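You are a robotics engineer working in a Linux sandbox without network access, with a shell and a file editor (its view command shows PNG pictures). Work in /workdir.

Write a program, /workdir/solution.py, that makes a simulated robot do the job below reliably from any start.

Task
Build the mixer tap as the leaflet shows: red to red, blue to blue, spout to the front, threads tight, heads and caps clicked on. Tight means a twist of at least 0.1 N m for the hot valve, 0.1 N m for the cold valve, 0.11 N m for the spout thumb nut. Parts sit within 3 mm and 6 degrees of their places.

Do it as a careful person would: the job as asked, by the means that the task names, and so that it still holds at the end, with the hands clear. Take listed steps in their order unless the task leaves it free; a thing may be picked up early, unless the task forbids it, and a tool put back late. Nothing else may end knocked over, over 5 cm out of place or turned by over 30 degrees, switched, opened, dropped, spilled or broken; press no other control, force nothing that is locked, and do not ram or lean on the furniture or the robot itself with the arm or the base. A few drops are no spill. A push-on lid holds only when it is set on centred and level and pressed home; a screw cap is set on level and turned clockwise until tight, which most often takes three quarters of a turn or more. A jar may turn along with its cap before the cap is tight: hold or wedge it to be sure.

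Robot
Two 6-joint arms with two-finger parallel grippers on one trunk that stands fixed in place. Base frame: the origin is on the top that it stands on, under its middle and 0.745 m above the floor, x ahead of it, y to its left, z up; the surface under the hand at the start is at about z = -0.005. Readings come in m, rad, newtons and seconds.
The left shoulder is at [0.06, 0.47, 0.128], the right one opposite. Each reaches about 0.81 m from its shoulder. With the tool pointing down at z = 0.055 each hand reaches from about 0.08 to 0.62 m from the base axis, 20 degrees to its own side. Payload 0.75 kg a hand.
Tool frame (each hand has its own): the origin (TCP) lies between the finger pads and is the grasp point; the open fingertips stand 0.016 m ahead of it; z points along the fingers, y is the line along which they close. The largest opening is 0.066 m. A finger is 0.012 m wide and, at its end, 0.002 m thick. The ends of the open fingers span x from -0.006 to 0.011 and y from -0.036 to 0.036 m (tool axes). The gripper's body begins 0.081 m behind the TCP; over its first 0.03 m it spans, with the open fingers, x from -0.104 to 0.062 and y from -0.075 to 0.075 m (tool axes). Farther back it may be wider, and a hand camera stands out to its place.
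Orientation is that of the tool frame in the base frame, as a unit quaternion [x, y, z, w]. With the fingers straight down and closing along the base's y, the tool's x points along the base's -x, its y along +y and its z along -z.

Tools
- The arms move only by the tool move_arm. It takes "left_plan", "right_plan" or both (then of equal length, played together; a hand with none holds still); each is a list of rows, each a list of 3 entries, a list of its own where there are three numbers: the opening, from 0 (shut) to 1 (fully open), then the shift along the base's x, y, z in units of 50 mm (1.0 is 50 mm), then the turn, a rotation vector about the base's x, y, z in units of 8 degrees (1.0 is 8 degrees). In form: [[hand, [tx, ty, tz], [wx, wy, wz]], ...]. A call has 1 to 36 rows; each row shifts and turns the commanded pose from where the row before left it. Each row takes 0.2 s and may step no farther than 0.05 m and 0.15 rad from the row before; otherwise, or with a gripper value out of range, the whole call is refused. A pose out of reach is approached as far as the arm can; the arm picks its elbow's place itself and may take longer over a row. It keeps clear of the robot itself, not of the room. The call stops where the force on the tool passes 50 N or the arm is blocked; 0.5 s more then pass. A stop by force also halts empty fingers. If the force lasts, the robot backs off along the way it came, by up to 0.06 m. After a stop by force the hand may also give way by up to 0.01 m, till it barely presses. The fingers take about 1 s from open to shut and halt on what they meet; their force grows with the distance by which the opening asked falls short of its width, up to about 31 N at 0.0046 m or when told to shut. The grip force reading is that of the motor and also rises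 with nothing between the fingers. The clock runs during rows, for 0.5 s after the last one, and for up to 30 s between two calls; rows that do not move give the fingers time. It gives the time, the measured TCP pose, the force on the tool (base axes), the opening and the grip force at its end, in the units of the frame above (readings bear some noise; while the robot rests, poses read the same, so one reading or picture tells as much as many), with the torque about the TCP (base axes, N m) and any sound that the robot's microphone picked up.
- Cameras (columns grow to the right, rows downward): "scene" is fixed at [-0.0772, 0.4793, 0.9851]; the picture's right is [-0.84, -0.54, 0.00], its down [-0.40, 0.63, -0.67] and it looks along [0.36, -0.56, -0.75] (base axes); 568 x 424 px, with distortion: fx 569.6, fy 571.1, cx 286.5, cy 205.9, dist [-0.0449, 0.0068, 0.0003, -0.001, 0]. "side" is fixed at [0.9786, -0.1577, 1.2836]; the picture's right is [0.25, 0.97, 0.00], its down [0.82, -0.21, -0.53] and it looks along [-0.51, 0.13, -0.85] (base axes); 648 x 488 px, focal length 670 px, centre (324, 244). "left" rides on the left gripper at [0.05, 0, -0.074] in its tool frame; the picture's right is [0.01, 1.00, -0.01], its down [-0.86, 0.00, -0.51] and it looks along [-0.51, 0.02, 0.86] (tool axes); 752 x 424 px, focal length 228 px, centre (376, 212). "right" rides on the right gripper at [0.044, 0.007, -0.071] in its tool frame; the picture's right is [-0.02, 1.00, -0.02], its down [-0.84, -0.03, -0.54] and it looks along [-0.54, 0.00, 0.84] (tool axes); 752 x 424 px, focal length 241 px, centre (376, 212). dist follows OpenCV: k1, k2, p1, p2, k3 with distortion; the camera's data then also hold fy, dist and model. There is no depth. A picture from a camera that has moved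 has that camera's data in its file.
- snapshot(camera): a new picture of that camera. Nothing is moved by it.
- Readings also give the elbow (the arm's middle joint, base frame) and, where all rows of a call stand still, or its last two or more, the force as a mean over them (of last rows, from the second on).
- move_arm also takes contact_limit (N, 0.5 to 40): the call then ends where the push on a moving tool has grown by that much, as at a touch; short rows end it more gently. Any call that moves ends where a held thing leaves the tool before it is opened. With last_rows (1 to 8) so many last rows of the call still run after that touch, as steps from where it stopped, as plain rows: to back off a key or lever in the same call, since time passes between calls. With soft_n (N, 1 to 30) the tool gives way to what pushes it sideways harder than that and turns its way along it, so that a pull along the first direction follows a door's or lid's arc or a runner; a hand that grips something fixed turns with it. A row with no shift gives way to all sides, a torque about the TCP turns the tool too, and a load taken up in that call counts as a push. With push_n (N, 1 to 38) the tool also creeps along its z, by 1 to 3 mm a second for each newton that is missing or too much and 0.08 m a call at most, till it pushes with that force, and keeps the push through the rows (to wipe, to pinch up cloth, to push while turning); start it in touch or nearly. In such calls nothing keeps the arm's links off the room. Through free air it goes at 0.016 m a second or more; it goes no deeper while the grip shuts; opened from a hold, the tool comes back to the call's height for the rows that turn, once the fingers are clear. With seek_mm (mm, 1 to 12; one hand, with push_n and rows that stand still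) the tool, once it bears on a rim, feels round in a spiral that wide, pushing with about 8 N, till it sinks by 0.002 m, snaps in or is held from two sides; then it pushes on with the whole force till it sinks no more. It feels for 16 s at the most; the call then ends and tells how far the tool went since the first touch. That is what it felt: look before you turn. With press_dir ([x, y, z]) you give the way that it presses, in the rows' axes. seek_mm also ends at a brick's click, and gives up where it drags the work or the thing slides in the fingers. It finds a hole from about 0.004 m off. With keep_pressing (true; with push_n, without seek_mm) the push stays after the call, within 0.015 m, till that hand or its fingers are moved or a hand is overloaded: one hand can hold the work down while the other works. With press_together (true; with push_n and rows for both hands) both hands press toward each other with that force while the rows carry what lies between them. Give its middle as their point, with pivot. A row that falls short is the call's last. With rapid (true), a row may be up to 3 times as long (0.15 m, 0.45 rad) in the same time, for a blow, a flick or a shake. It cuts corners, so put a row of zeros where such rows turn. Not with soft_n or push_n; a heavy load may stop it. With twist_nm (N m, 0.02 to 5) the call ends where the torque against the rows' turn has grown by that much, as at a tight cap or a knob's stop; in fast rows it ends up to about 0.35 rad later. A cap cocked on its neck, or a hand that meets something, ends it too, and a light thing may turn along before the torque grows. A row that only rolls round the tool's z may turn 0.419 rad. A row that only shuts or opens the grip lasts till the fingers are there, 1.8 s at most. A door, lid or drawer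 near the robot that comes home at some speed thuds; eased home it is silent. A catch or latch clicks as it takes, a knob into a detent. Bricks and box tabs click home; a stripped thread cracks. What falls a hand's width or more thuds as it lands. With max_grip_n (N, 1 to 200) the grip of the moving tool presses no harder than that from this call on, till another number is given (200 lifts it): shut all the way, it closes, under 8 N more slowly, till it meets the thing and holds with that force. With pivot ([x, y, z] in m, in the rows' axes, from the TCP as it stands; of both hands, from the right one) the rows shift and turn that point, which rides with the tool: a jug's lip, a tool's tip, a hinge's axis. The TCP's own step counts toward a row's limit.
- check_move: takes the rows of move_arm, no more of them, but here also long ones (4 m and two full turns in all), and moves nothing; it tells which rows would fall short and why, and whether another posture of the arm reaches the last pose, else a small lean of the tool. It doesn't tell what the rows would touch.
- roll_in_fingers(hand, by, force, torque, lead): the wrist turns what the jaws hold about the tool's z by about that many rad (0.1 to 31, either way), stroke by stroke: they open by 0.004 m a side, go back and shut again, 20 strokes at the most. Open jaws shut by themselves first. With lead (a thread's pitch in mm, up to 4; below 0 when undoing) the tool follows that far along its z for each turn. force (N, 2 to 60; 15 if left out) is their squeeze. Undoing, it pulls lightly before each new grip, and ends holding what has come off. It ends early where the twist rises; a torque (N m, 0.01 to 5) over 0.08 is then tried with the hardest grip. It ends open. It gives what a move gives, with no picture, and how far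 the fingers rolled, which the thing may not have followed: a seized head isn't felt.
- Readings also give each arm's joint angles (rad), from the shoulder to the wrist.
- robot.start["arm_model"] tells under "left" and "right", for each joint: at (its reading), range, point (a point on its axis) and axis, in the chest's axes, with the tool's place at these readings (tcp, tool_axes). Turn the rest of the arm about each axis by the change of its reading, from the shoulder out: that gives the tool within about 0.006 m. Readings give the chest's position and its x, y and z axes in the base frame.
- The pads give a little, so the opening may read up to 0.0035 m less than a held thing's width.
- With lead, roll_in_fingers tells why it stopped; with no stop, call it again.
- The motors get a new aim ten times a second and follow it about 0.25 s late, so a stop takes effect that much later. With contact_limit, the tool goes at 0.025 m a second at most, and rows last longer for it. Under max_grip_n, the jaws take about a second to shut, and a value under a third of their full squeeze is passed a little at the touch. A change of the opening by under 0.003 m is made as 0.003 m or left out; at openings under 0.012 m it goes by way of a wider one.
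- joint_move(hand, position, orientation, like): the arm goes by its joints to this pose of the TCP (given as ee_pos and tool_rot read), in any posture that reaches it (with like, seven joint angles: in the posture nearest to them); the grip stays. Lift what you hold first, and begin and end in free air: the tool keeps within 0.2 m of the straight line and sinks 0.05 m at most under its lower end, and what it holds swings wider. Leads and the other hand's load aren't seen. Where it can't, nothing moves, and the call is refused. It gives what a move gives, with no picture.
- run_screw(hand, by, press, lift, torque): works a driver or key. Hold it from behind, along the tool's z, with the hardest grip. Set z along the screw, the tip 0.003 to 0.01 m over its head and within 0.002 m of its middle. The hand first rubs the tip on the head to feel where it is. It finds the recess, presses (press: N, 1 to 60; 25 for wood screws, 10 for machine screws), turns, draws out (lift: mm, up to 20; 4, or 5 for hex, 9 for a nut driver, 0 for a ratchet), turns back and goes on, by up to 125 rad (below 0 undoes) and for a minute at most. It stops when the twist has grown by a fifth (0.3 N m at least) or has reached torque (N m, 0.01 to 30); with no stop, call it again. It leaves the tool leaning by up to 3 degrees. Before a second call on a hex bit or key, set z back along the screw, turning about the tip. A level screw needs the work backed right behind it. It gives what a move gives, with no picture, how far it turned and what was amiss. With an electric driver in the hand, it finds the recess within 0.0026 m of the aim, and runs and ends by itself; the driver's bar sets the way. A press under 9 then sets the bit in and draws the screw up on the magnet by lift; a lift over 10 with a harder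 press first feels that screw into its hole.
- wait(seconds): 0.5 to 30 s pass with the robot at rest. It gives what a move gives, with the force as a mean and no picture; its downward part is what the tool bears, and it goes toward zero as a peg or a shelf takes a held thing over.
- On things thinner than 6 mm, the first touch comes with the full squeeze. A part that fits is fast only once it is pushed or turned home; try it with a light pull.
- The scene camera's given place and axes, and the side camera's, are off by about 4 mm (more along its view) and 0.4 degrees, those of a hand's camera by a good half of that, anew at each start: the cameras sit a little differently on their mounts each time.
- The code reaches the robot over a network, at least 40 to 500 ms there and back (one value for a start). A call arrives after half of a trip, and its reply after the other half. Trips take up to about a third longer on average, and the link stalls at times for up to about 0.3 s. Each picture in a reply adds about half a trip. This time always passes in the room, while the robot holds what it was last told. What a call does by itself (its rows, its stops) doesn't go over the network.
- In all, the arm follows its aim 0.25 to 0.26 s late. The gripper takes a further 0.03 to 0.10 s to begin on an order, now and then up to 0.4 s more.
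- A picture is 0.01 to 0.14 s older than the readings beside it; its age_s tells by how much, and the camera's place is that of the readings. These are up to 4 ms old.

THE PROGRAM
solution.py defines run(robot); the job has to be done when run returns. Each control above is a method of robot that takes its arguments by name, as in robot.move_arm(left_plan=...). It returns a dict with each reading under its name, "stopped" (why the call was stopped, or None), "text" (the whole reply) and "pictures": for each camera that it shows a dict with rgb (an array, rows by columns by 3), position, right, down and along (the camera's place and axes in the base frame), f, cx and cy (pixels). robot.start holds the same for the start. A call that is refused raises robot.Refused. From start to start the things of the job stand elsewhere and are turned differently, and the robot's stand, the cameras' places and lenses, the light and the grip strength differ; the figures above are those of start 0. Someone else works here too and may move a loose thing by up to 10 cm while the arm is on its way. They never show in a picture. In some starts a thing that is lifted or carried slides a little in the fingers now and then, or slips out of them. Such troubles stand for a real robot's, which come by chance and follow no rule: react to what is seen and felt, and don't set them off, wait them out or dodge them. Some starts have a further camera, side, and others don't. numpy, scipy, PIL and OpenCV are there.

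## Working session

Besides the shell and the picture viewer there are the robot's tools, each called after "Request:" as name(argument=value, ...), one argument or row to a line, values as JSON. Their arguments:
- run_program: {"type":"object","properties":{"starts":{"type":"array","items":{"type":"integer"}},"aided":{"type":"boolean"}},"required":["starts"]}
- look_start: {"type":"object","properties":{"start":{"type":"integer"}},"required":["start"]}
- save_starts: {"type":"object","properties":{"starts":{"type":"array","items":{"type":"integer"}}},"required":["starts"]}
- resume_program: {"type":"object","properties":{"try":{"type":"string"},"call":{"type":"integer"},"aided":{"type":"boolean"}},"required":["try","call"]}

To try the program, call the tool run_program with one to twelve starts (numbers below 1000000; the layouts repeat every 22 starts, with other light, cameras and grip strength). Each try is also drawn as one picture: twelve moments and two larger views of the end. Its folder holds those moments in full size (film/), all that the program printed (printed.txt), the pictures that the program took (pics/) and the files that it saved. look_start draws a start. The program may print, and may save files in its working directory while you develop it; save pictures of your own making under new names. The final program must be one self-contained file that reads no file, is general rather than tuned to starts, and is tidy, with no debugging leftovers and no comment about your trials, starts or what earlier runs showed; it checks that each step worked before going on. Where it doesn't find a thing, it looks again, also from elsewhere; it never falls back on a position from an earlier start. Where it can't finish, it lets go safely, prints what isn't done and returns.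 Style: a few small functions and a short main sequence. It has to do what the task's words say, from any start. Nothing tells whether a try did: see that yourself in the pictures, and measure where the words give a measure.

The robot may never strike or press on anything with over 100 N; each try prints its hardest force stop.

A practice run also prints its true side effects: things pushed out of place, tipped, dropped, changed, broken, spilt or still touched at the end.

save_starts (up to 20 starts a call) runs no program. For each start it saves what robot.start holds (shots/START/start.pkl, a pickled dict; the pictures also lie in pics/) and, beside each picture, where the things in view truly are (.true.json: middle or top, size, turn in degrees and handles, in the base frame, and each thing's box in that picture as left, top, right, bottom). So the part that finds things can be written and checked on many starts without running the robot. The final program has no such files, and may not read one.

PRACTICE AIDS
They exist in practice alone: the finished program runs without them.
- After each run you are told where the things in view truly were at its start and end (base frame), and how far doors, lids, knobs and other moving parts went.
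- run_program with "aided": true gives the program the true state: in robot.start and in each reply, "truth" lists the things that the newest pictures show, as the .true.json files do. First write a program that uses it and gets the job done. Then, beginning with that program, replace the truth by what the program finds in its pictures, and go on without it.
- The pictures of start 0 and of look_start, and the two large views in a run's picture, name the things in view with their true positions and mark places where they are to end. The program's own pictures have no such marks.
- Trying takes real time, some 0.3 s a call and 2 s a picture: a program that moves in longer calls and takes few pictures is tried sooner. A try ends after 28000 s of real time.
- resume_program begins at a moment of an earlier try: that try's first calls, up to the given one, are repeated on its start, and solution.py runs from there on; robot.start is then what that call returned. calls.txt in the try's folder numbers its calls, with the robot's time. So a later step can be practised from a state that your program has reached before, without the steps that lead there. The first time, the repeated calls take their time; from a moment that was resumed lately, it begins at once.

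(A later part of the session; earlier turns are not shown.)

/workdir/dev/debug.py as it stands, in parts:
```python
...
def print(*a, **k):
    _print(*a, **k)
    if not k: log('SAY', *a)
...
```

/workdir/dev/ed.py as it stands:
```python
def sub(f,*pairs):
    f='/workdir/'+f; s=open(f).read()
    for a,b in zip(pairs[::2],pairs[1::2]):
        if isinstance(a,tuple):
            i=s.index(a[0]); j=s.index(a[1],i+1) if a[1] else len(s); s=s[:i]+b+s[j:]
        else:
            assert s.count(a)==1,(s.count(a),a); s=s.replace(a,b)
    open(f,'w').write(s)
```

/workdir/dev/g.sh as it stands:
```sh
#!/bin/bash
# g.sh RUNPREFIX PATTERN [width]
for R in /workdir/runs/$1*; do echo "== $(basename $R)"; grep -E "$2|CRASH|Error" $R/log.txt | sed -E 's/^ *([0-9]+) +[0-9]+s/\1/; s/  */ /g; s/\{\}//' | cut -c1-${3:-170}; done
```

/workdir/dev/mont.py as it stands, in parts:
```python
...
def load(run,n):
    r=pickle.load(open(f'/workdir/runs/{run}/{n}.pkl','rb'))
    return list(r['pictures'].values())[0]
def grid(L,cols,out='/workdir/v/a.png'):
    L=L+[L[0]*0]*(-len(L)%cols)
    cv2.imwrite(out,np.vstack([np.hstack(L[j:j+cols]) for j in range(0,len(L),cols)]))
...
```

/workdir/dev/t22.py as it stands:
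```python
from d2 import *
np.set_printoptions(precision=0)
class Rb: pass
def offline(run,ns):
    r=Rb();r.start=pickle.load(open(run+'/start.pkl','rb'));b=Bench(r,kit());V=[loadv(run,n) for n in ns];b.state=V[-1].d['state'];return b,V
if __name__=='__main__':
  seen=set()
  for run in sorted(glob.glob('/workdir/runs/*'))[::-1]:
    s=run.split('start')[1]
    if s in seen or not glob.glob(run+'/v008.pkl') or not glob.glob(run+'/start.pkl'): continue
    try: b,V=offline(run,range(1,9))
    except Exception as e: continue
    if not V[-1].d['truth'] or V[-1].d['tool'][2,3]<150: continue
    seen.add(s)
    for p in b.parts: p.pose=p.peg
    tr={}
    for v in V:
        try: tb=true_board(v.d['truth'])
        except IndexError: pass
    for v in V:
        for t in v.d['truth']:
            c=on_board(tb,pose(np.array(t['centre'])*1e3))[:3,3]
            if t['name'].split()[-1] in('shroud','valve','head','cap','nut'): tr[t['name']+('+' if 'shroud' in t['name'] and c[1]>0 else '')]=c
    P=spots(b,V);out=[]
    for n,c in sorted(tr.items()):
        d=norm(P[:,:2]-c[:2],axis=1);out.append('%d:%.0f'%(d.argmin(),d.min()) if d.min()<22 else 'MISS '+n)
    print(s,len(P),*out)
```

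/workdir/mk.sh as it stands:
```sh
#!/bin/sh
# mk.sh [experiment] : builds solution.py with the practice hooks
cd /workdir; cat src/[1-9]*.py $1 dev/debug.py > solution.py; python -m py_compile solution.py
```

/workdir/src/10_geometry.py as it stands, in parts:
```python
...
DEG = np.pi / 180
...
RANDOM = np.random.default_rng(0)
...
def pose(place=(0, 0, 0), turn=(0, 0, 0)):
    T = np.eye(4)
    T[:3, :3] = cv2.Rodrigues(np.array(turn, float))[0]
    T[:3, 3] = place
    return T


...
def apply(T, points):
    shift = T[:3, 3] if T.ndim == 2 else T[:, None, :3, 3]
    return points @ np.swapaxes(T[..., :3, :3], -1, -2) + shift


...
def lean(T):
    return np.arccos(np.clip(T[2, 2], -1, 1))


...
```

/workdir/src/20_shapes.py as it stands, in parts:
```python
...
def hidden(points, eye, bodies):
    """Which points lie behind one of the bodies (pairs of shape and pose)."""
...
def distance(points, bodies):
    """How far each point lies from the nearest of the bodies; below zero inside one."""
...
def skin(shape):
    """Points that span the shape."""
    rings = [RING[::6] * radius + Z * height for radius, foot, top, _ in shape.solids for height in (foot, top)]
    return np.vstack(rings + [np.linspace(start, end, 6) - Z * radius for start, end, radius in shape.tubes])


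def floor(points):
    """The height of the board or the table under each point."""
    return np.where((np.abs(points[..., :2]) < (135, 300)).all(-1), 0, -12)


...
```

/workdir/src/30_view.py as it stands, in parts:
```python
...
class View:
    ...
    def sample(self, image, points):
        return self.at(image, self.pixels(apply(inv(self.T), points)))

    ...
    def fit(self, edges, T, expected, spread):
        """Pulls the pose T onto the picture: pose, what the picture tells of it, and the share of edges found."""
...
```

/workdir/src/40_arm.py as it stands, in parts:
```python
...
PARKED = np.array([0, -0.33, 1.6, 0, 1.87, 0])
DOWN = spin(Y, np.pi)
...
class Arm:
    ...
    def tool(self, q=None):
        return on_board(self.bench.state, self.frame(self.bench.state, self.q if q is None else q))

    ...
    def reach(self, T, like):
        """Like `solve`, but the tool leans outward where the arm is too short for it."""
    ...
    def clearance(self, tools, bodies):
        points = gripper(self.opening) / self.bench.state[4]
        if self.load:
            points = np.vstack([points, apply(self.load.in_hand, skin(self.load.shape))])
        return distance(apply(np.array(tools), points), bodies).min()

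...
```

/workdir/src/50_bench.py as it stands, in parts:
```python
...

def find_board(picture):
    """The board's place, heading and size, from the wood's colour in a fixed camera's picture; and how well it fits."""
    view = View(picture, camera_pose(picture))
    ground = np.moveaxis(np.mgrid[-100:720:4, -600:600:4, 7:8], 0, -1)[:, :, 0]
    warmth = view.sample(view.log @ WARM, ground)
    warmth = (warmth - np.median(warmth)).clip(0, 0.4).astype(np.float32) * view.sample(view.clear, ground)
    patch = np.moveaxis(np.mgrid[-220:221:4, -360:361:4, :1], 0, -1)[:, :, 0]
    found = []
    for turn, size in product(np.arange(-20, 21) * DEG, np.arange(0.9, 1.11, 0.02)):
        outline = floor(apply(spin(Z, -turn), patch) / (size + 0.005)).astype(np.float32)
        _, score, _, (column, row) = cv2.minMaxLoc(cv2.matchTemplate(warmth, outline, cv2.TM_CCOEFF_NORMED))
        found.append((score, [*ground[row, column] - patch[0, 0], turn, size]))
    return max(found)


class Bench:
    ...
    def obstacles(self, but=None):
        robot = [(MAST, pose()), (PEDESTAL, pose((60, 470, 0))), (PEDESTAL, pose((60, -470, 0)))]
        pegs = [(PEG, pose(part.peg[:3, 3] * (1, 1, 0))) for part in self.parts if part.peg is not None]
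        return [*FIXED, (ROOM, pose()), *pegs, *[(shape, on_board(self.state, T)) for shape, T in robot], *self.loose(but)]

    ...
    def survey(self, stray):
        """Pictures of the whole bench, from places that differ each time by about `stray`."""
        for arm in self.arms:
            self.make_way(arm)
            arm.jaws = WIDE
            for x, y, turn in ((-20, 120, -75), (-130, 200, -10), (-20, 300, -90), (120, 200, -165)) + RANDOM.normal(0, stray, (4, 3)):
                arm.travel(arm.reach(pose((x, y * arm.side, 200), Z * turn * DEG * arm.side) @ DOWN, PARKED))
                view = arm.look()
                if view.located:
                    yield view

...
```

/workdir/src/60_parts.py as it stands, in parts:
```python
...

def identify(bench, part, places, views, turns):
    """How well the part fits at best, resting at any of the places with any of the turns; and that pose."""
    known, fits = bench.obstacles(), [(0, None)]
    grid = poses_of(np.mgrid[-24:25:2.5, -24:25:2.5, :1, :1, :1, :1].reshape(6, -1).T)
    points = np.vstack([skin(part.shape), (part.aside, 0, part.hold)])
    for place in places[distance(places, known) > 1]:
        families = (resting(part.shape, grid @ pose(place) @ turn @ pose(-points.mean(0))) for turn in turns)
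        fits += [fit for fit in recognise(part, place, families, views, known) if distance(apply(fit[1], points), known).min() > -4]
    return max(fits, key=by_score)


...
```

View /workdir/v/a.png

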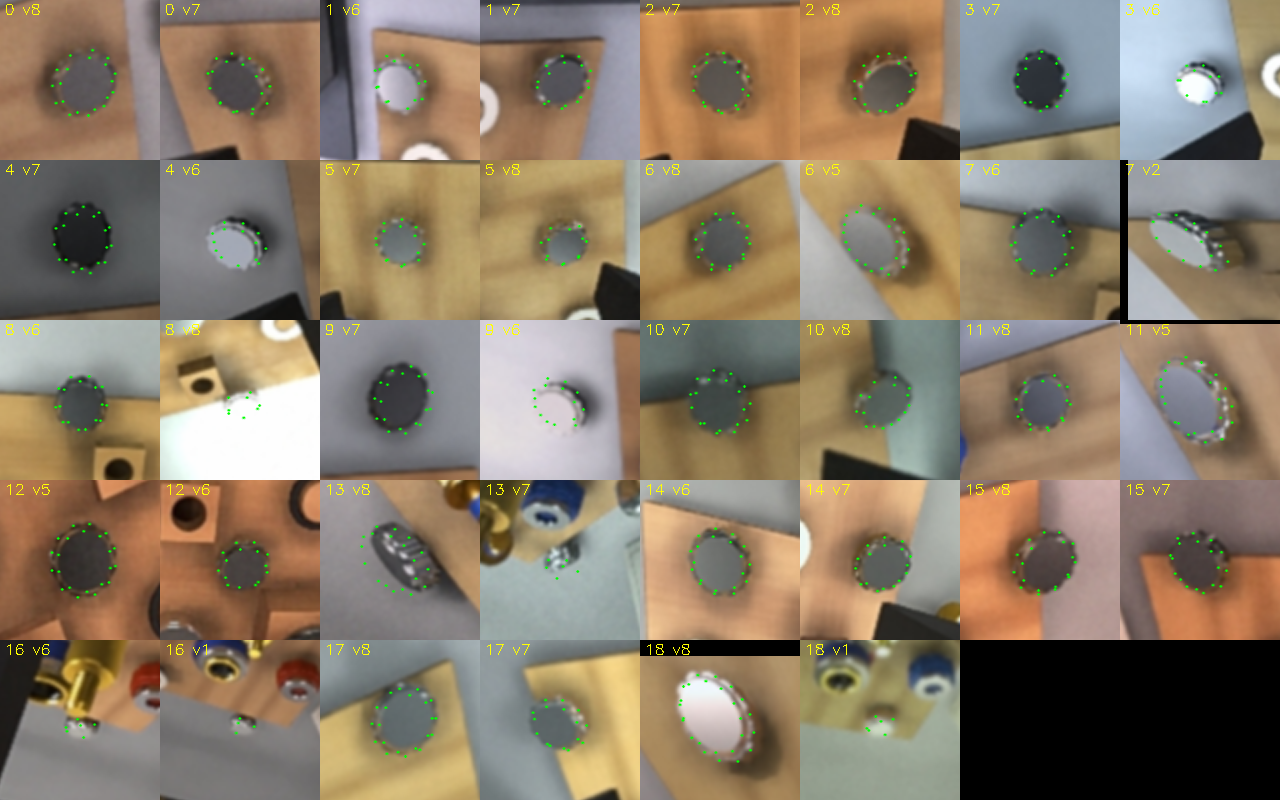

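```bash
cd /workdir/dev; cat > t27.py <<'E'
from t22 import *
D={**pickle.load(open('stock0.pkl','rb')),**pickle.load(open('stock1.pkl','rb'))};ims=[]
allp=np.array([c for s,(r,p,tr) in D.items() for n,c in tr if n.split()[-1] in('shroud','valve','head','cap','nut')])
ground = np.moveaxis(np.mgrid[-330.0:330:3, -480:480:3, :1], 0, -1).reshape(-1, 3);ground[:,2]=floor(ground)+12
SETS=eval(sys.argv[1])
for s in ('16','3'):
  run,poses,tr=D[s]
  b,V=offline(run,range(1,9))
  for p,T in zip(b.parts,poses): p.pose=p.peg
  for S in SETS:
    W=[]
    for arm,v in ((b.arms[0],V[0]),(b.arms[1],V[4])):
        M=inv(v.d['tool'])@v.d['T']
        for x,y,turn in S:
            q=arm.reach(pose((x, y * arm.side, 200), Z * turn * DEG * arm.side) @ DOWN, PARKED)
            v.T=arm.tool(q)@M
            if s=='16' and arm.side<0: print((x,y,turn),np.round(q,1).tolist(),'lean %.0f'%(lean(arm.tool(q)@DOWN)/DEG),'clear %.0f'%arm.clearance([arm.tool(q)],b.obstacles()))
            shown=v.sample(cv2.erode(v.clear,np.ones((25,25))),ground)>0
            shown[shown]=~hidden(ground[shown],v.T[:3,3],b.obstacles())
            W.append(shown*(280/norm(ground-v.T[:3,3],axis=1))**2)
    W=np.sort(W,0)
    for w in (W[-1],W[-2]):
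        im=cv2.applyColorMap((w.reshape(220,-1).clip(0,1)*255).astype(np.uint8),cv2.COLORMAP_JET)
        for c in allp: im[int((c[0]+330)/3),int((c[1]+480)/3)]=255
        ims.append(im)
grid(ims,4,'../v/a.png')
E
python t27.py "[((-20,120,-75),(-130,200,-10),(-20,300,-90),(120,200,-165)),((-20,120,-75),(-130,200,-10),(-80,300,-55),(60,300,-120),(120,200,-165))]"
```

```text
(-20, 120, -75) [1.0, 0.1, 1.5, -0.0, 1.6, -0.4] lean 0 clear 106
(-130, 200, -10) [1.1, -0.3, 1.9, -0.0, 1.6, 0.9] lean 0 clear 127
(-20, 300, -90) [0.6, -0.3, 1.9, -0.0, 1.6, -1.1] lean 0 clear 134
(120, 200, -165) [0.6, 0.3, 1.2, -0.0, 1.7, -2.3] lean 0 clear 136
(-20, 120, -75) [1.0, 0.1, 1.5, -0.0, 1.6, -0.4] lean 0 clear 106
(-130, 200, -10) [1.1, -0.3, 1.9, -0.0, 1.6, 0.9] lean 0 clear 127
(-80, 300, -55) [0.7, -0.5, 2.0, -0.0, 1.6, -0.4] lean 0 clear 108
(60, 300, -120) [0.5, -0.0, 1.7, -0.0, 1.6, -1.7] lean 0 clear 182
(120, 200, -165) [0.6, 0.3, 1.2, -0.0, 1.7, -2.3] lean 0 clear 136
```

View /workdir/v/a.png

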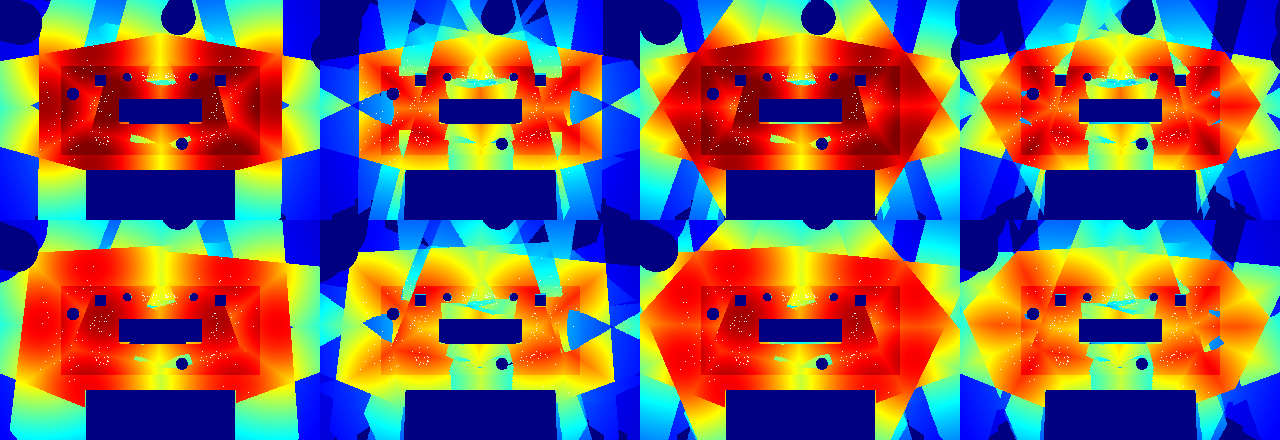

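```bash
cd /workdir/dev; cat > t28.py <<'E'
from t22 import *
D={**pickle.load(open('stock0.pkl','rb')),**pickle.load(open('stock1.pkl','rb'))};ims=[]
ground = np.moveaxis(np.mgrid[-160.0:0:.5, -130:130:.5, :1], 0, -1)[:,:,0]
print({s:r[0][-11:] for s,r in D.items()})
for s in ('11','10','15','1'):
    b,V=offline(D[s][0],range(1,9))
    v=V[0];im=v.sample(v.rgb,ground)[...,::-1].astype(np.uint8).copy()
    for x in range(-160,0,20): cv2.putText(im,str(x),(0,(x+160)*2+4),0,.35,(0,255,255));im[(x+160)*2,::8]=(0,255,255)
    for y in range(-120,130,20): cv2.putText(im,str(y),((y+130)*2-8,10),0,.35,(0,255,255));im[::8,(y+130)*2]=(0,255,255)
    ims.append(im)
grid(ims,2,'../v/a.png')
E
python t28.py
```

```text
{'14': '041_start14', '12': '040_start12', '10': '039_start10', '4': '/038_start4', '2': '/038_start2', '0': '/031_start0', '8': '/022_start8', '6': '/020_start6', '18': '013_start18', '16': '013_start16', '17': '041_start17', '15': '040_start15', '11': '040_start11', '1': '/040_start1', '9': '/039_start9', '5': '/034_start5', '3': '/025_start3', '7': '/016_start7', '13': '013_start13'}
```

View /workdir/v/a.png

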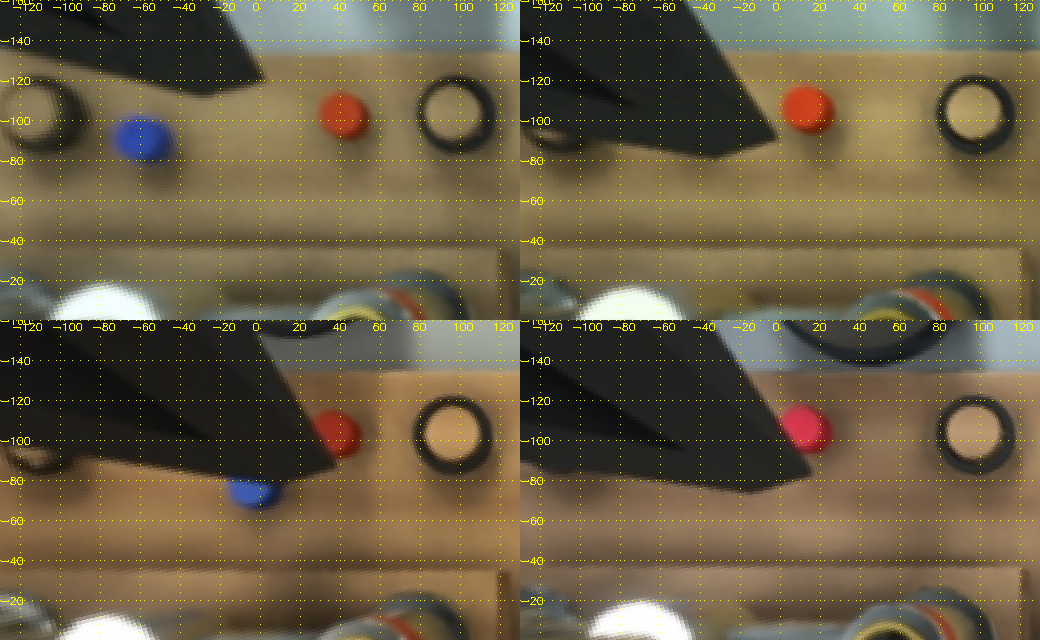

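```bash
cd /workdir/dev; cat > e.py <<'E'
from ed import sub
sub('src/60_parts.py',
'''def identify(bench''','''def has_room(shape, T, known):
    points = apply(T, skin(shape))
    return distance(points, known).min() > -4 and distance((points + points.mean(0)) / 2, known).min() > 0


def identify(bench''',
'''    points = np.vstack([skin(part.shape), (part.aside, 0, part.hold)])
''','''    centred = pose(-skin(part.shape).mean(0))
''',
'turn @ pose(-points.mean(0)))','turn @ centred)',
'if distance(apply(fit[1], points), known).min() > -4]','if has_room(part.shape, fit[1], known)]')
sub('src/50_bench.py','''            for x, y, turn in ((-20, 120, -75), (-130, 200, -10), (-20, 300, -90), (120, 200, -165)) + RANDOM.normal(0, stray, (4, 3)):''',
'''            for x, y, turn in RANDOM.normal(LOOKOUTS, stray):''',
'''def find_board(''','''LOOKOUTS = [(-20, 120, -75), (-130, 200, -10), (-80, 300, -55), (60, 300, -120), (120, 200, -165)]  # x, y, degrees


def find_board(''')
E
python e.py; sed -i "s/^cv2.imwrite.*//" t25.py; (python t25.py 0 & python t25.py 1; wait) | sed -E 's/#[0-9]+ //g'
```

```text
17 shroud *0.86(5 @-4,-210) *0.71(6 @-12,169) 0.32(6 @112,-271) | shroud *0.69(6 @-12,169) 0.42(8 @115,-274) 0.17(32 @44,-147) | mb nut *0.59(3 @120,-267) 0.30(7 @170,236) 0.26(29 @-106,365)
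15 shroud *0.76(5 @33,-233) *0.70(6 @76,163) 0.36(11 @-98,24) | shroud *0.71(6 @76,163) 0.38(11 @-97,24) 0.37(22 @101,-296) | mb nut *0.51(8 @93,-298) *0.51(30 @93,-298) 0.25(27 @51,262)
11 shroud *0.82(10 @63,171) *0.72(7 @-40,-175) 0.15(12 @-110,-152) | shroud *0.72(7 @-40,-175) 0.15(12 @-110,-152) 0.13(12 @-124,276) | mb nut *0.39(16 @107,-244) 0.22(20 @-61,-130) 0.21(18 @-151,-267)
1 shroud *0.84(9 @2,171) *0.83(12 @2,171) *0.67(2 @-23,-167) | shroud *0.67(2 @-23,-167) 0.40(12 @-103,-286) 0.25(26 @-18,286) | mb nut *0.56(8 @-106,-279) 0.32(17 @-26,290) 0.20(21 @-153,118)
9 shroud *0.83(3 @4,193) *0.75(10 @-23,-183) 0.32(13 @-74,-339) | shroud *0.75(10 @-23,-183) 0.31(14 @-76,-342) 0.28(9 @183,265) | mb nut *0.52(12 @-80,-341) 0.30(10 @193,271) 0.24(25 @-31,-232)
5 shroud *0.83(14 @-44,-154) *0.81(6 @26,169) 0.36(18 @39,-252) | shroud *0.82(6 @26,169) 0.36(18 @40,-252) 0.22(16 @77,-113) | mb nut *0.51(11 @31,-253) 0.36(8 @-59,184) 0.30(5 @169,238)
3 shroud *0.88(5 @-13,-198) *0.73(17 @-38,215) 0.30(13 @-36,-338) | shroud *0.73(17 @-38,215) 0.30(13 @-36,-338) 0.21(9 @130,-286) | mb nut *0.69(9 @-37,-335) 0.24(8 @138,-288) 0.21(19 @-68,-220)
7 shroud *0.78(8 @-12,-209) *0.76(9 @-49,162) 0.35(11 @-133,-226) | shroud *0.75(9 @-49,162) 0.35(11 @-133,-226) 0.15(22 @-120,-270) | mb nut *0.54(2 @-125,-231) 0.20(7 @-118,-140) 0.18(21 @-67,-220)
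13 shroud *0.80(8 @-19,226) *0.69(9 @83,150) 0.29(10 @71,-224) | shroud *0.69(9 @83,150) 0.30(10 @71,-224) 0.29(36 @70,-218) | mb nut 0.39(3 @141,-254) 0.31(9 @111,29) 0.21(15 @108,274)
14 shroud *0.75(6 @-26,-197) *0.74(10 @73,195) 0.37(6 @-110,-253) | shroud *0.74(10 @73,195) 0.37(6 @-110,-253) 0.33(11 @-114,-249) | mb nut *0.65(9 @-116,-254) *0.50(13 @-116,-254) 0.25(1 @82,-137)
12 shroud *0.76(6 @6,-184) *0.75(13 @6,-184) *0.75(11 @95,-158) | shroud *0.75(11 @95,-158) *0.75(10 @95,-158) 0.31(19 @-51,-138) | mb nut *0.55(12 @-57,-142) 0.21(24 @48,-148) 0.18(10 @111,284)
10 shroud *0.78(4 @21,217) *0.70(3 @15,-149) 0.32(14 @35,-292) | shroud *0.70(3 @15,-149) 0.31(14 @35,-292) 0.26(13 @174,255) | mb nut *0.46(9 @26,-299) 0.31(11 @175,272) 0.28(16 @-112,-317)
4 shroud *0.85(13 @-18,-205) *0.83(6 @-18,-205) *0.71(5 @-20,172) | shroud *0.71(5 @-20,172) 0.29(13 @-49,-340) 0.23(15 @201,262) | mb nut *0.64(11 @-53,-341) 0.30(10 @204,255) 0.21(11 @-139,437)
2 shroud *0.76(7 @83,122) *0.68(4 @-26,-159) 0.31(8 @44,-270) | shroud *0.68(4 @-26,-159) 0.33(8 @44,-271) 0.28(25 @-88,-10) | mb nut *0.53(3 @45,-265) 0.37(9 @-120,248) 0.24(21 @82,-141)
0 shroud *0.73(5 @52,-157) *0.72(5 @-38,-194) 0.39(15 @83,-275) | shroud *0.71(5 @-38,-194) 0.38(15 @83,-275) 0.14(12 @-120,280) | mb nut *0.53(7 @91,-272) 0.16(7 @-124,284)
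8 shroud *0.85(9 @-5,-185) *0.71(7 @-6,172) 0.20(13 @76,-141) | shroud *0.72(7 @-6,172) 0.19(13 @75,-141) 0.16(27 @104,274) | mb nut 0.26(11 @80,-139) 0.19(24 @76,-250) 0.18(23 @62,106)
6 shroud *0.81(12 @85,-156) *0.79(15 @85,-156) *0.77(13 @103,225) | shroud *0.78(12 @104,225) 0.38(5 @106,-245) 0.23(21 @-87,-142) | mb nut *0.54(12 @110,-252) 0.21(14 @-154,161) 0.20(21 @108,188)
18 shroud *0.89(17 @7,154) *0.73(6 @65,129) 0.40(3 @75,-256) | shroud *0.74(7 @65,129) 0.42(4 @74,-256) 0.36(12 @115,32) | mb nut *0.70(7 @83,-260) 0.42(7 @-57,-231) 0.20(23 @106,272)
16 shroud *0.84(15 @16,165) *0.69(7 @85,177) 0.36(4 @71,-298) | shroud *0.68(7 @85,177) 0.33(4 @71,-298) 0.32(6 @87,-145) | mb nut 0.44(8 @74,-305) 0.35(20 @44,-139) 0.33(17 @111,-113)
```

```bash
cd /workdir; ./mk.sh; df -h . | tail -1; du -sh runs
```

```text
/dev/vda        252G  4.8G   77G   6% /
3.1G	runs
```

Request:
run_program(
  starts=[11,12,14,13,8,16],
  aided=true,
)

```text
start 11: the program ran to its end; ended at 2265 s after 1586 calls; force stops 0; side effects: none; picture: runs/043_start11/film.png
truly, at the start (base frame, m): valve seal middle [0.163, 0.037, 0.017], turned -97.0 degrees; valve shroud middle [0.33, 0.115, 0.018], turned 86.0 degrees; valve seal middle [0.169, -0.17, 0.017], turned 84.0 degrees; valve shroud middle [0.234, -0.246, 0.018], turned -156.0 degrees; spout bearing middle [0.226, -0.336, 0.017], turned 87.0 degrees; swivel spout middle [0.374, -0.066, 0.038], turned 2.0 degrees; hot valve middle [0.152, 0.168, 0.019], turned -175.0 degrees; hot tap head middle [0.361, 0.064, 0.023], turned -24.0 degrees; hot index cap middle [0.166, -0.018, 0.014], turned 59.0 degrees; cold valve middle [0.198, -0.427, 0.007], turned -112.0 degrees; cold tap head middle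 [0.381, -0.236, 0.023], turned 9.0 degrees; cold index cap middle [0.18, -0.118, 0.014], turned -87.0 degrees; spout thumb nut middle [0.388, -0.313, 0.016], turned -148.0 degrees
truly, at the end (base frame, m): valve seal middle [0.268, 0.03, 0.106], turned -108.0 degrees; valve shroud middle [0.267, 0.031, 0.12], turned 55.0 degrees; valve seal middle [0.272, -0.155, 0.106], turned 122.0 degrees; valve shroud middle [0.272, -0.156, 0.12], turned -141.0 degrees; spout bearing middle [0.27, -0.063, 0.101], turned 118.0 degrees; swivel spout middle [0.197, -0.063, 0.135], turned -90.0 degrees; hot valve middle [0.268, 0.031, 0.123], turned 8.0 degrees; hot tap head middle [0.268, 0.031, 0.148], turned -115.0 degrees; hot index cap middle [0.268, 0.031, 0.168], turned 90.0 degrees; cold valve middle [0.272, -0.155, 0.123], turned -23.0 degrees; cold tap head middle [0.272, -0.155, 0.148], turned 34.0 degrees; cold index cap middle [0.272, -0.155, 0.168], turned -162.0 degrees; spout thumb nut middle [0.385, -0.313, 0.016], turned -148.0 degrees
hot valve: it is not on its thread
hot valve: it is not on its thread
hot valve: it is not on its thread
hot valve: it is not on its thread
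thumb nut: it left the fingers
thumb nut: it is not where it should be
thumb nut: it is not where it should be
thumb nut: the fingers missed it
thumb nut: the fingers missed it
thumb nut: it is not where it should be
thumb nut: it is not where it should be
thumb nut: the fingers missed it
thumb nut: it is not where it should be
thumb nut: it is not where it should be
Not done: spout, thumb nut

start 12: the program ran to its end; ended at 2217 s after 1775 calls; force stops 0; side effects: none; picture: runs/043_start12/film.png
truly, at the start (base frame, m): valve seal middle [0.268, 0.025, 0.022], turned 76.0 degrees; valve shroud middle [0.456, -0.247, 0.023], turned 105.0 degrees; valve seal middle [0.26, -0.18, 0.022], turned -107.0 degrees; valve shroud middle [0.365, -0.269, 0.023], turned -112.0 degrees; spout bearing middle [0.305, -0.348, 0.022], turned 96.0 degrees; swivel spout middle [0.469, -0.091, 0.043], turned -2.0 degrees; hot valve middle [0.322, 0.136, 0.024], turned -32.0 degrees; hot tap head middle [0.379, 0.081, 0.028], turned 126.0 degrees; hot index cap middle [0.265, -0.045, 0.019], turned 170.0 degrees; cold valve middle [0.17, -0.332, 0.012], turned -177.0 degrees; cold tap head middle [0.453, 0.057, 0.028], turned -98.0 degrees; cold index cap middle [0.255, -0.098, 0.019], turned -1.0 degrees; spout thumb nut middle [0.303, -0.225, 0.021], turned -81.0 degrees; mixer body middle [0.366, -0.082, 0.088], turned -92.0 degrees; mixer tap board middle [0.366, -0.082, 0.023], turned -92.0 degrees; pizza tray middle [0.271, 0.474, -0.12], turned -95.0 degrees
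truly, at the end (base frame, m): valve seal middle [0.369, 0.009, 0.11], turned -6.0 degrees; valve shroud middle [0.368, 0.009, 0.124], turned -135.0 degrees; valve seal middle [0.362, -0.174, 0.11], turned -60.0 degrees; valve shroud middle [0.361, -0.175, 0.124], turned -37.0 degrees; spout bearing middle [0.366, -0.082, 0.105], turned 126.0 degrees; swivel spout middle [0.294, -0.078, 0.139], turned -94.0 degrees; hot valve middle [0.369, 0.01, 0.127], turned -106.0 degrees; hot tap head middle [0.369, 0.01, 0.152], turned 143.0 degrees; hot index cap middle [0.369, 0.01, 0.171], turned 169.0 degrees; cold valve middle [0.362, -0.175, 0.127], turned 62.0 degrees; cold tap head middle [0.362, -0.175, 0.152], turned 85.0 degrees; cold index cap middle [0.362, -0.175, 0.171], turned -2.0 degrees; spout thumb nut middle [0.365, -0.083, 0.158], turned 29.0 degrees; pizza tray middle [0.271, 0.474, -0.12], turned -95.0 degrees
cold head: it does not go in
cold head: it does not go in
cold head: it did not click home
The tap is built.

start 14: the program ran to its end; ended at 2244 s after 1636 calls; force stops 0; side effects: none; picture: runs/043_start14/film.png
truly, at the start (base frame, m): valve seal middle [0.22, 0.04, 0.014], turned 109.0 degrees; valve shroud middle [0.384, 0.158, 0.015], turned 168.0 degrees; valve seal middle [0.243, -0.163, 0.014], turned 108.0 degrees; valve shroud middle [0.331, -0.252, 0.015], turned 158.0 degrees; spout bearing middle [0.314, -0.322, 0.014], turned 85.0 degrees; swivel spout middle [0.436, -0.042, 0.035], turned 7.0 degrees; hot valve middle [0.248, 0.191, 0.016], turned -64.0 degrees; hot tap head middle [0.34, 0.105, 0.02], turned 21.0 degrees; hot index cap middle [0.232, -0.038, 0.011], turned -102.0 degrees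; cold valve middle [0.166, -0.275, 0.004], turned -107.0 degrees; cold tap head middle [0.441, -0.225, 0.02], turned -152.0 degrees; cold index cap middle [0.236, -0.113, 0.011], turned -70.0 degrees; spout thumb nut middle [0.248, -0.321, 0.013], turned 111.0 degrees; mixer body middle [0.334, -0.049, 0.08], turned -83.0 degrees
truly, at the end (base frame, m): valve seal middle [0.322, 0.041, 0.102], turned -173.0 degrees; valve shroud middle [0.322, 0.041, 0.116], turned 157.0 degrees; valve seal middle [0.344, -0.141, 0.102], turned 151.0 degrees; valve shroud middle [0.344, -0.142, 0.116], turned -157.0 degrees; spout bearing middle [0.334, -0.05, 0.097], turned 102.0 degrees; swivel spout middle [0.262, -0.058, 0.131], turned -84.0 degrees; hot valve middle [0.322, 0.041, 0.119], turned 32.0 degrees; hot tap head middle [0.322, 0.041, 0.144], turned -101.0 degrees; hot index cap middle [0.322, 0.041, 0.163], turned -58.0 degrees; cold valve middle [0.344, -0.142, 0.119], turned -134.0 degrees; cold tap head middle [0.344, -0.142, 0.144], turned -137.0 degrees; cold index cap middle [0.344, -0.142, 0.163], turned -110.0 degrees; spout thumb nut middle [0.333, -0.05, 0.15], turned 116.0 degrees
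hot head: it does not go in
The tap is built.

start 13: the program ran to its end; ended at 2173 s after 1398 calls; force stops 0; side effects: none; picture: runs/043_start13/film.png
truly, at the start (base frame, m): valve seal middle [0.185, 0.081, 0.017], turned 99.0 degrees; valve shroud middle [0.249, 0.205, 0.018], turned 96.0 degrees; valve seal middle [0.202, -0.106, 0.017], turned 114.0 degrees; valve shroud middle [0.351, 0.143, 0.018], turned -108.0 degrees; spout bearing middle [0.263, -0.253, 0.017], turned 87.0 degrees; swivel spout middle [0.381, 0.0, 0.036], turned 6.0 degrees; hot valve middle [0.073, 0.152, 0.008], turned 44.0 degrees; hot tap head middle [0.305, -0.167, 0.023], turned -178.0 degrees; hot index cap middle [0.189, 0.004, 0.015], turned 38.0 degrees; cold valve middle [0.387, -0.251, 0.022], turned -81.0 degrees; cold tap head middle [0.375, -0.145, 0.023], turned 75.0 degrees; cold index cap middle [0.215, -0.025, 0.015], turned -20.0 degrees; spout thumb nut middle [0.446, -0.231, 0.009], turned -35.0 degrees; mixer body middle [0.287, -0.004, 0.078], turned -85.0 degrees; mixer tap board middle [0.287, -0.004, 0.018], turned -85.0 degrees; mixer tap leaflet middle [0.557, 0.03, 0.129], turned -85.0 degrees
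truly, at the end (base frame, m): valve seal middle [0.279, 0.08, 0.098], turned -24.0 degrees; valve shroud middle [0.278, 0.08, 0.111], turned 66.0 degrees; valve seal middle [0.295, -0.087, 0.098], turned 54.0 degrees; valve shroud middle [0.295, -0.088, 0.111], turned -18.0 degrees; spout bearing middle [0.286, -0.005, 0.093], turned 118.0 degrees; swivel spout middle [0.221, -0.008, 0.125], turned -86.0 degrees; hot valve middle [0.279, 0.08, 0.114], turned 103.0 degrees; hot tap head middle [0.279, 0.08, 0.136], turned -163.0 degrees; hot index cap middle [0.279, 0.08, 0.154], turned 67.0 degrees; cold valve middle [0.295, -0.088, 0.114], turned 146.0 degrees; cold tap head middle [0.295, -0.088, 0.136], turned 121.0 degrees; cold index cap middle [0.295, -0.088, 0.154], turned -112.0 degrees; spout thumb nut middle [0.447, -0.231, 0.009], turned -35.0 degrees
thumb nut: it is not where it should be
thumb nut: it is not where it should be
thumb nut: it is not where it should be
thumb nut: the fingers missed it
thumb nut: the fingers missed it
thumb nut: the fingers missed it
thumb nut: the fingers missed it
thumb nut: the fingers missed it
thumb nut: it is not where it should be
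thumb nut: it is not where it should be
Not done: spout, thumb nut

start 8: the program ran to its end; ended at 1306 s after 961 calls; force stops 0; side effects: mixer nut on the floor; picture: runs/043_start8/film.png
truly, at the start (base frame, m): valve seal middle [0.24, 0.063, 0.018], turned -98.0 degrees; valve shroud middle [0.331, 0.141, 0.019], turned -123.0 degrees; valve seal middle [0.254, -0.14, 0.018], turned 82.0 degrees; valve shroud middle [0.356, -0.22, 0.019], turned 55.0 degrees; spout bearing middle [0.314, -0.302, 0.018], turned -59.0 degrees; swivel spout middle [0.45, -0.031, 0.039], turned 4.0 degrees; hot valve middle [0.518, 0.252, 0.008], turned 67.0 degrees; hot tap head middle [0.452, -0.218, 0.024], turned 76.0 degrees; hot index cap middle [0.249, -0.085, 0.015], turned 15.0 degrees; cold valve middle [0.416, -0.35, 0.012], turned -133.0 degrees; cold tap head middle [0.415, 0.133, 0.024], turned -126.0 degrees; cold index cap middle [0.243, -0.014, 0.015], turned 156.0 degrees; spout thumb nut middle [0.228, -0.252, 0.017], turned -11.0 degrees; mixer body middle [0.348, -0.032, 0.084], turned -86.0 degrees; mixer tap board middle [0.348, -0.032, 0.019], turned -86.0 degrees; mixer tap leaflet middle [0.614, -0.021, 0.128], turned -86.0 degrees
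truly, at the end (base frame, m): valve seal middle [0.343, 0.048, 0.105], turned 117.0 degrees; valve shroud middle [0.332, 0.131, 0.019], turned -123.0 degrees; valve seal middle [0.353, -0.134, 0.105], turned 124.0 degrees; valve shroud middle [0.351, -0.239, 0.019], turned 54.0 degrees; spout bearing middle [0.31, -0.321, 0.02], turned -49.0 degrees; swivel spout middle [0.45, -0.043, 0.039], turned 4.0 degrees; hot valve middle [0.343, 0.048, 0.123], turned -18.0 degrees; hot tap head middle [0.447, -0.231, 0.024], turned 76.0 degrees; hot index cap middle [0.248, -0.094, 0.015], turned 14.0 degrees; cold valve middle [0.353, -0.135, 0.125], turned -7.0 degrees; cold tap head middle [0.415, 0.122, 0.024], turned -126.0 degrees; cold index cap middle [0.237, -0.028, 0.015], turned 158.0 degrees; spout thumb nut middle [-0.317, -0.321, -0.736], turned -147.0 degrees
hot valve: it does not go in
cold valve: it is not on its thread
cold valve: it is not on its thread
cold valve: it is not on its thread
cold valve: it is not on its thread
cold valve: it is not on its thread
cold valve: it is not on its thread
cold valve: it is not on its thread
cold valve: it is not on its thread
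cold valve: it is not on its thread
cold valve: it is not on its thread
Not done: cold valve, hot shroud, cold shroud, hot head, cold head, hot cap, cold cap, bearing, spout, thumb nut

start 16: the program ran to its end; ended at 2564 s after 1793 calls; force stops 1, the hardest at 61 N; side effects: none; picture: runs/043_start16/film.png
truly, at the start (base frame, m): valve seal middle [0.17, 0.064, 0.013], turned 85.0 degrees; valve shroud middle [0.28, 0.139, 0.014], turned -80.0 degrees; valve seal middle [0.187, -0.136, 0.013], turned 110.0 degrees; valve shroud middle [0.348, 0.157, 0.014], turned -47.0 degrees; spout bearing middle [0.25, -0.294, 0.014], turned 82.0 degrees; swivel spout middle [0.379, -0.024, 0.034], turned 5.0 degrees; hot valve middle [0.103, 0.227, 0.013], turned 137.0 degrees; hot tap head middle [0.391, -0.197, 0.019], turned -177.0 degrees; hot index cap middle [0.191, -0.08, 0.011], turned 50.0 degrees; cold valve middle [0.181, -0.391, 0.004], turned -123.0 degrees; cold tap head middle [0.297, -0.203, 0.019], turned 92.0 degrees; cold index cap middle [0.178, -0.015, 0.011], turned 155.0 degrees; spout thumb nut middle [0.386, -0.344, 0.0], turned 63.0 degrees; mixer body middle [0.278, -0.027, 0.079], turned -85.0 degrees; mixer tap board middle [0.278, -0.027, 0.014], turned -85.0 degrees; mixer tap leaflet middle [0.542, -0.068, 0.124], turned -88.0 degrees
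truly, at the end (base frame, m): valve seal middle [0.276, 0.071, 0.1], turned 127.0 degrees; valve shroud middle [0.292, -0.108, 0.114], turned 64.0 degrees; valve seal middle [0.293, -0.108, 0.1], turned 148.0 degrees; valve shroud middle [0.275, 0.072, 0.114], turned -61.0 degrees; spout bearing middle [0.283, -0.018, 0.095], turned 99.0 degrees; swivel spout middle [0.289, -0.247, 0.024], turned -94.0 degrees; hot valve middle [0.275, 0.071, 0.117], turned 14.0 degrees; hot tap head middle [0.275, 0.071, 0.142], turned -41.0 degrees; hot index cap middle [0.275, 0.071, 0.16], turned 171.0 degrees; cold valve middle [0.292, -0.109, 0.117], turned -108.0 degrees; cold tap head middle [0.292, -0.109, 0.142], turned -40.0 degrees; cold index cap middle [0.292, -0.109, 0.161], turned -110.0 degrees; spout thumb nut middle [0.386, -0.344, 0.0], turned 63.0 degrees
hot seal: the fingers missed it
cold head: it does not go in
hot cap: the fingers missed it
spout: it does not go in
spout: it does not go in
spout: it is not where it should be
spout: the fingers missed it
spout: the fingers missed it
spout: stopped in row 7 (right hand): the force on the tool passed its limit at 61 N (the readings are from after the stop); the commanded pose is now the measured one
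spout: the fingers missed it
spout: the fingers missed it
spout: the fingers missed it
spout: the fingers missed it
Not done: spout, thumb nut
```

```bash
cd /workdir; dev/g.sh 043_start11 "SAY|DONE|FAILED" 100 | head -12; dev/g.sh 043_start8 "SAY|DONE|FAILED|IDENT|PLAN" 190
```

```text
== 043_start11
153 DONE hot seal
262 DONE cold seal
403 SAY hot valve: it is not on its thread
431 SAY hot valve: it is not on its thread
459 SAY hot valve: it is not on its thread
488 SAY hot valve: it is not on its thread
594 DONE hot valve
805 DONE cold valve
848 DONE hot shroud
893 DONE cold shroud
955 DONE hot head
== 043_start8
38 IDENT hot head 16 1 0.58 [89.1 -189.1 0.1 lean 0.2 to 30] 2s
38 IDENT cold head 16 1 0.45 [75.9 158.6 0.3 lean 0.5 to 150] 2s
38 IDENT hot cap 16 1 0.87 [-100.4 -45.3 -0.4 lean 0.2 to 144] 2s
38 IDENT cold cap 16 1 0.84 [-102.2 25.0 -0.6 lean 0.3 to -18] 2s
38 IDENT hot valve 16 72 0.57 [166.2 291.0 9.4 lean 105.6 to -49] 26s
38 IDENT cold valve 16 72 0.47 [67.0 -336.8 7.3 lean 93.6 to 137] 7s
38 IDENT hot shroud 16 1 0.85 [-4.9 -185.2 0.5 lean 0.5 to 152] 3s
38 IDENT cold shroud 16 1 0.71 [-6.4 171.3 0.5 lean 0.8 to 109] 3s
38 IDENT thumb nut 16 1 0.51 [-131.3 -207.7 1.6 lean 0.2 to -61] 1s
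60 PLAN hot seal [-105.2 96.9 11.6 lean 29.7 to -149] cost 3.5 right hand [-2.5 15.0 -2.9 lean 19.3 to 90] q [ 1.3 0.7 1. -0.1 1.2 -0.9] to [0.0 90.0 98.8 lean 0.0 to 0] 0.3s
161 DONE hot seal
184 PLAN cold seal [-97.3 -109.7 11.0 lean 33.4 to -75] cost 3.5 right hand [-2.5 -14.7 -3.4 lean 21.4 to -90] q [0.9 0.2 2. 0.3 0.9 0.5] to [0.0 -90.0 98.8 lean 0.0 to 0] 0.3s
262 DONE cold seal
262 PLAN hot valve [166.2 291.0 9.4 lean 105.6 to -49] cost 29.7 558.7 387.2 1405.3 left hand [22.6 0.0 10.4 lean 100.0 to 180] q [-0.4 0.7 1.2 0. 1.4 -2.8] to [0.0 90.0 88.4 lean 0.0 to 0] 
347 SAY hot valve: it does not go in
375 PLAN hot valve [5.3 265.3 20.5 lean 96.9 to 137] cost 2.9 left hand [22.6 0.0 1.6 lean 80.0 to 180] q [-0.7 0. 2.3 -0. 0.6 0. ] to [0.0 90.0 88.4 lean 0.0 to 0] 0.8s
587 DONE hot valve
587 PLAN cold valve [67.0 -336.8 7.3 lean 93.6 to 137] cost 3.2 right hand [22.6 0.0 1.6 lean 80.0 to 180] q [ 0.4 0.2 2. -0.3 0.8 1.3] to [0.0 -90.0 88.4 lean 0.0 to 0] 1.2s
698 SAY cold valve: it is not on its thread
727 SAY cold valve: it is not on its thread
756 SAY cold valve: it is not on its thread
787 SAY cold valve: it is not on its thread
815 SAY cold valve: it is not on its thread
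845 SAY cold valve: it is not on its thread
873 SAY cold valve: it is not on its thread
901 SAY cold valve: it is not on its thread
928 SAY cold valve: it is not on its thread
956 SAY cold valve: it is not on its thread
956 FAILED cold valve
960 SAY Not done: cold valve, hot shroud, cold shroud, hot head, cold head, hot cap, cold cap, bearing, spout, thumb nut
```

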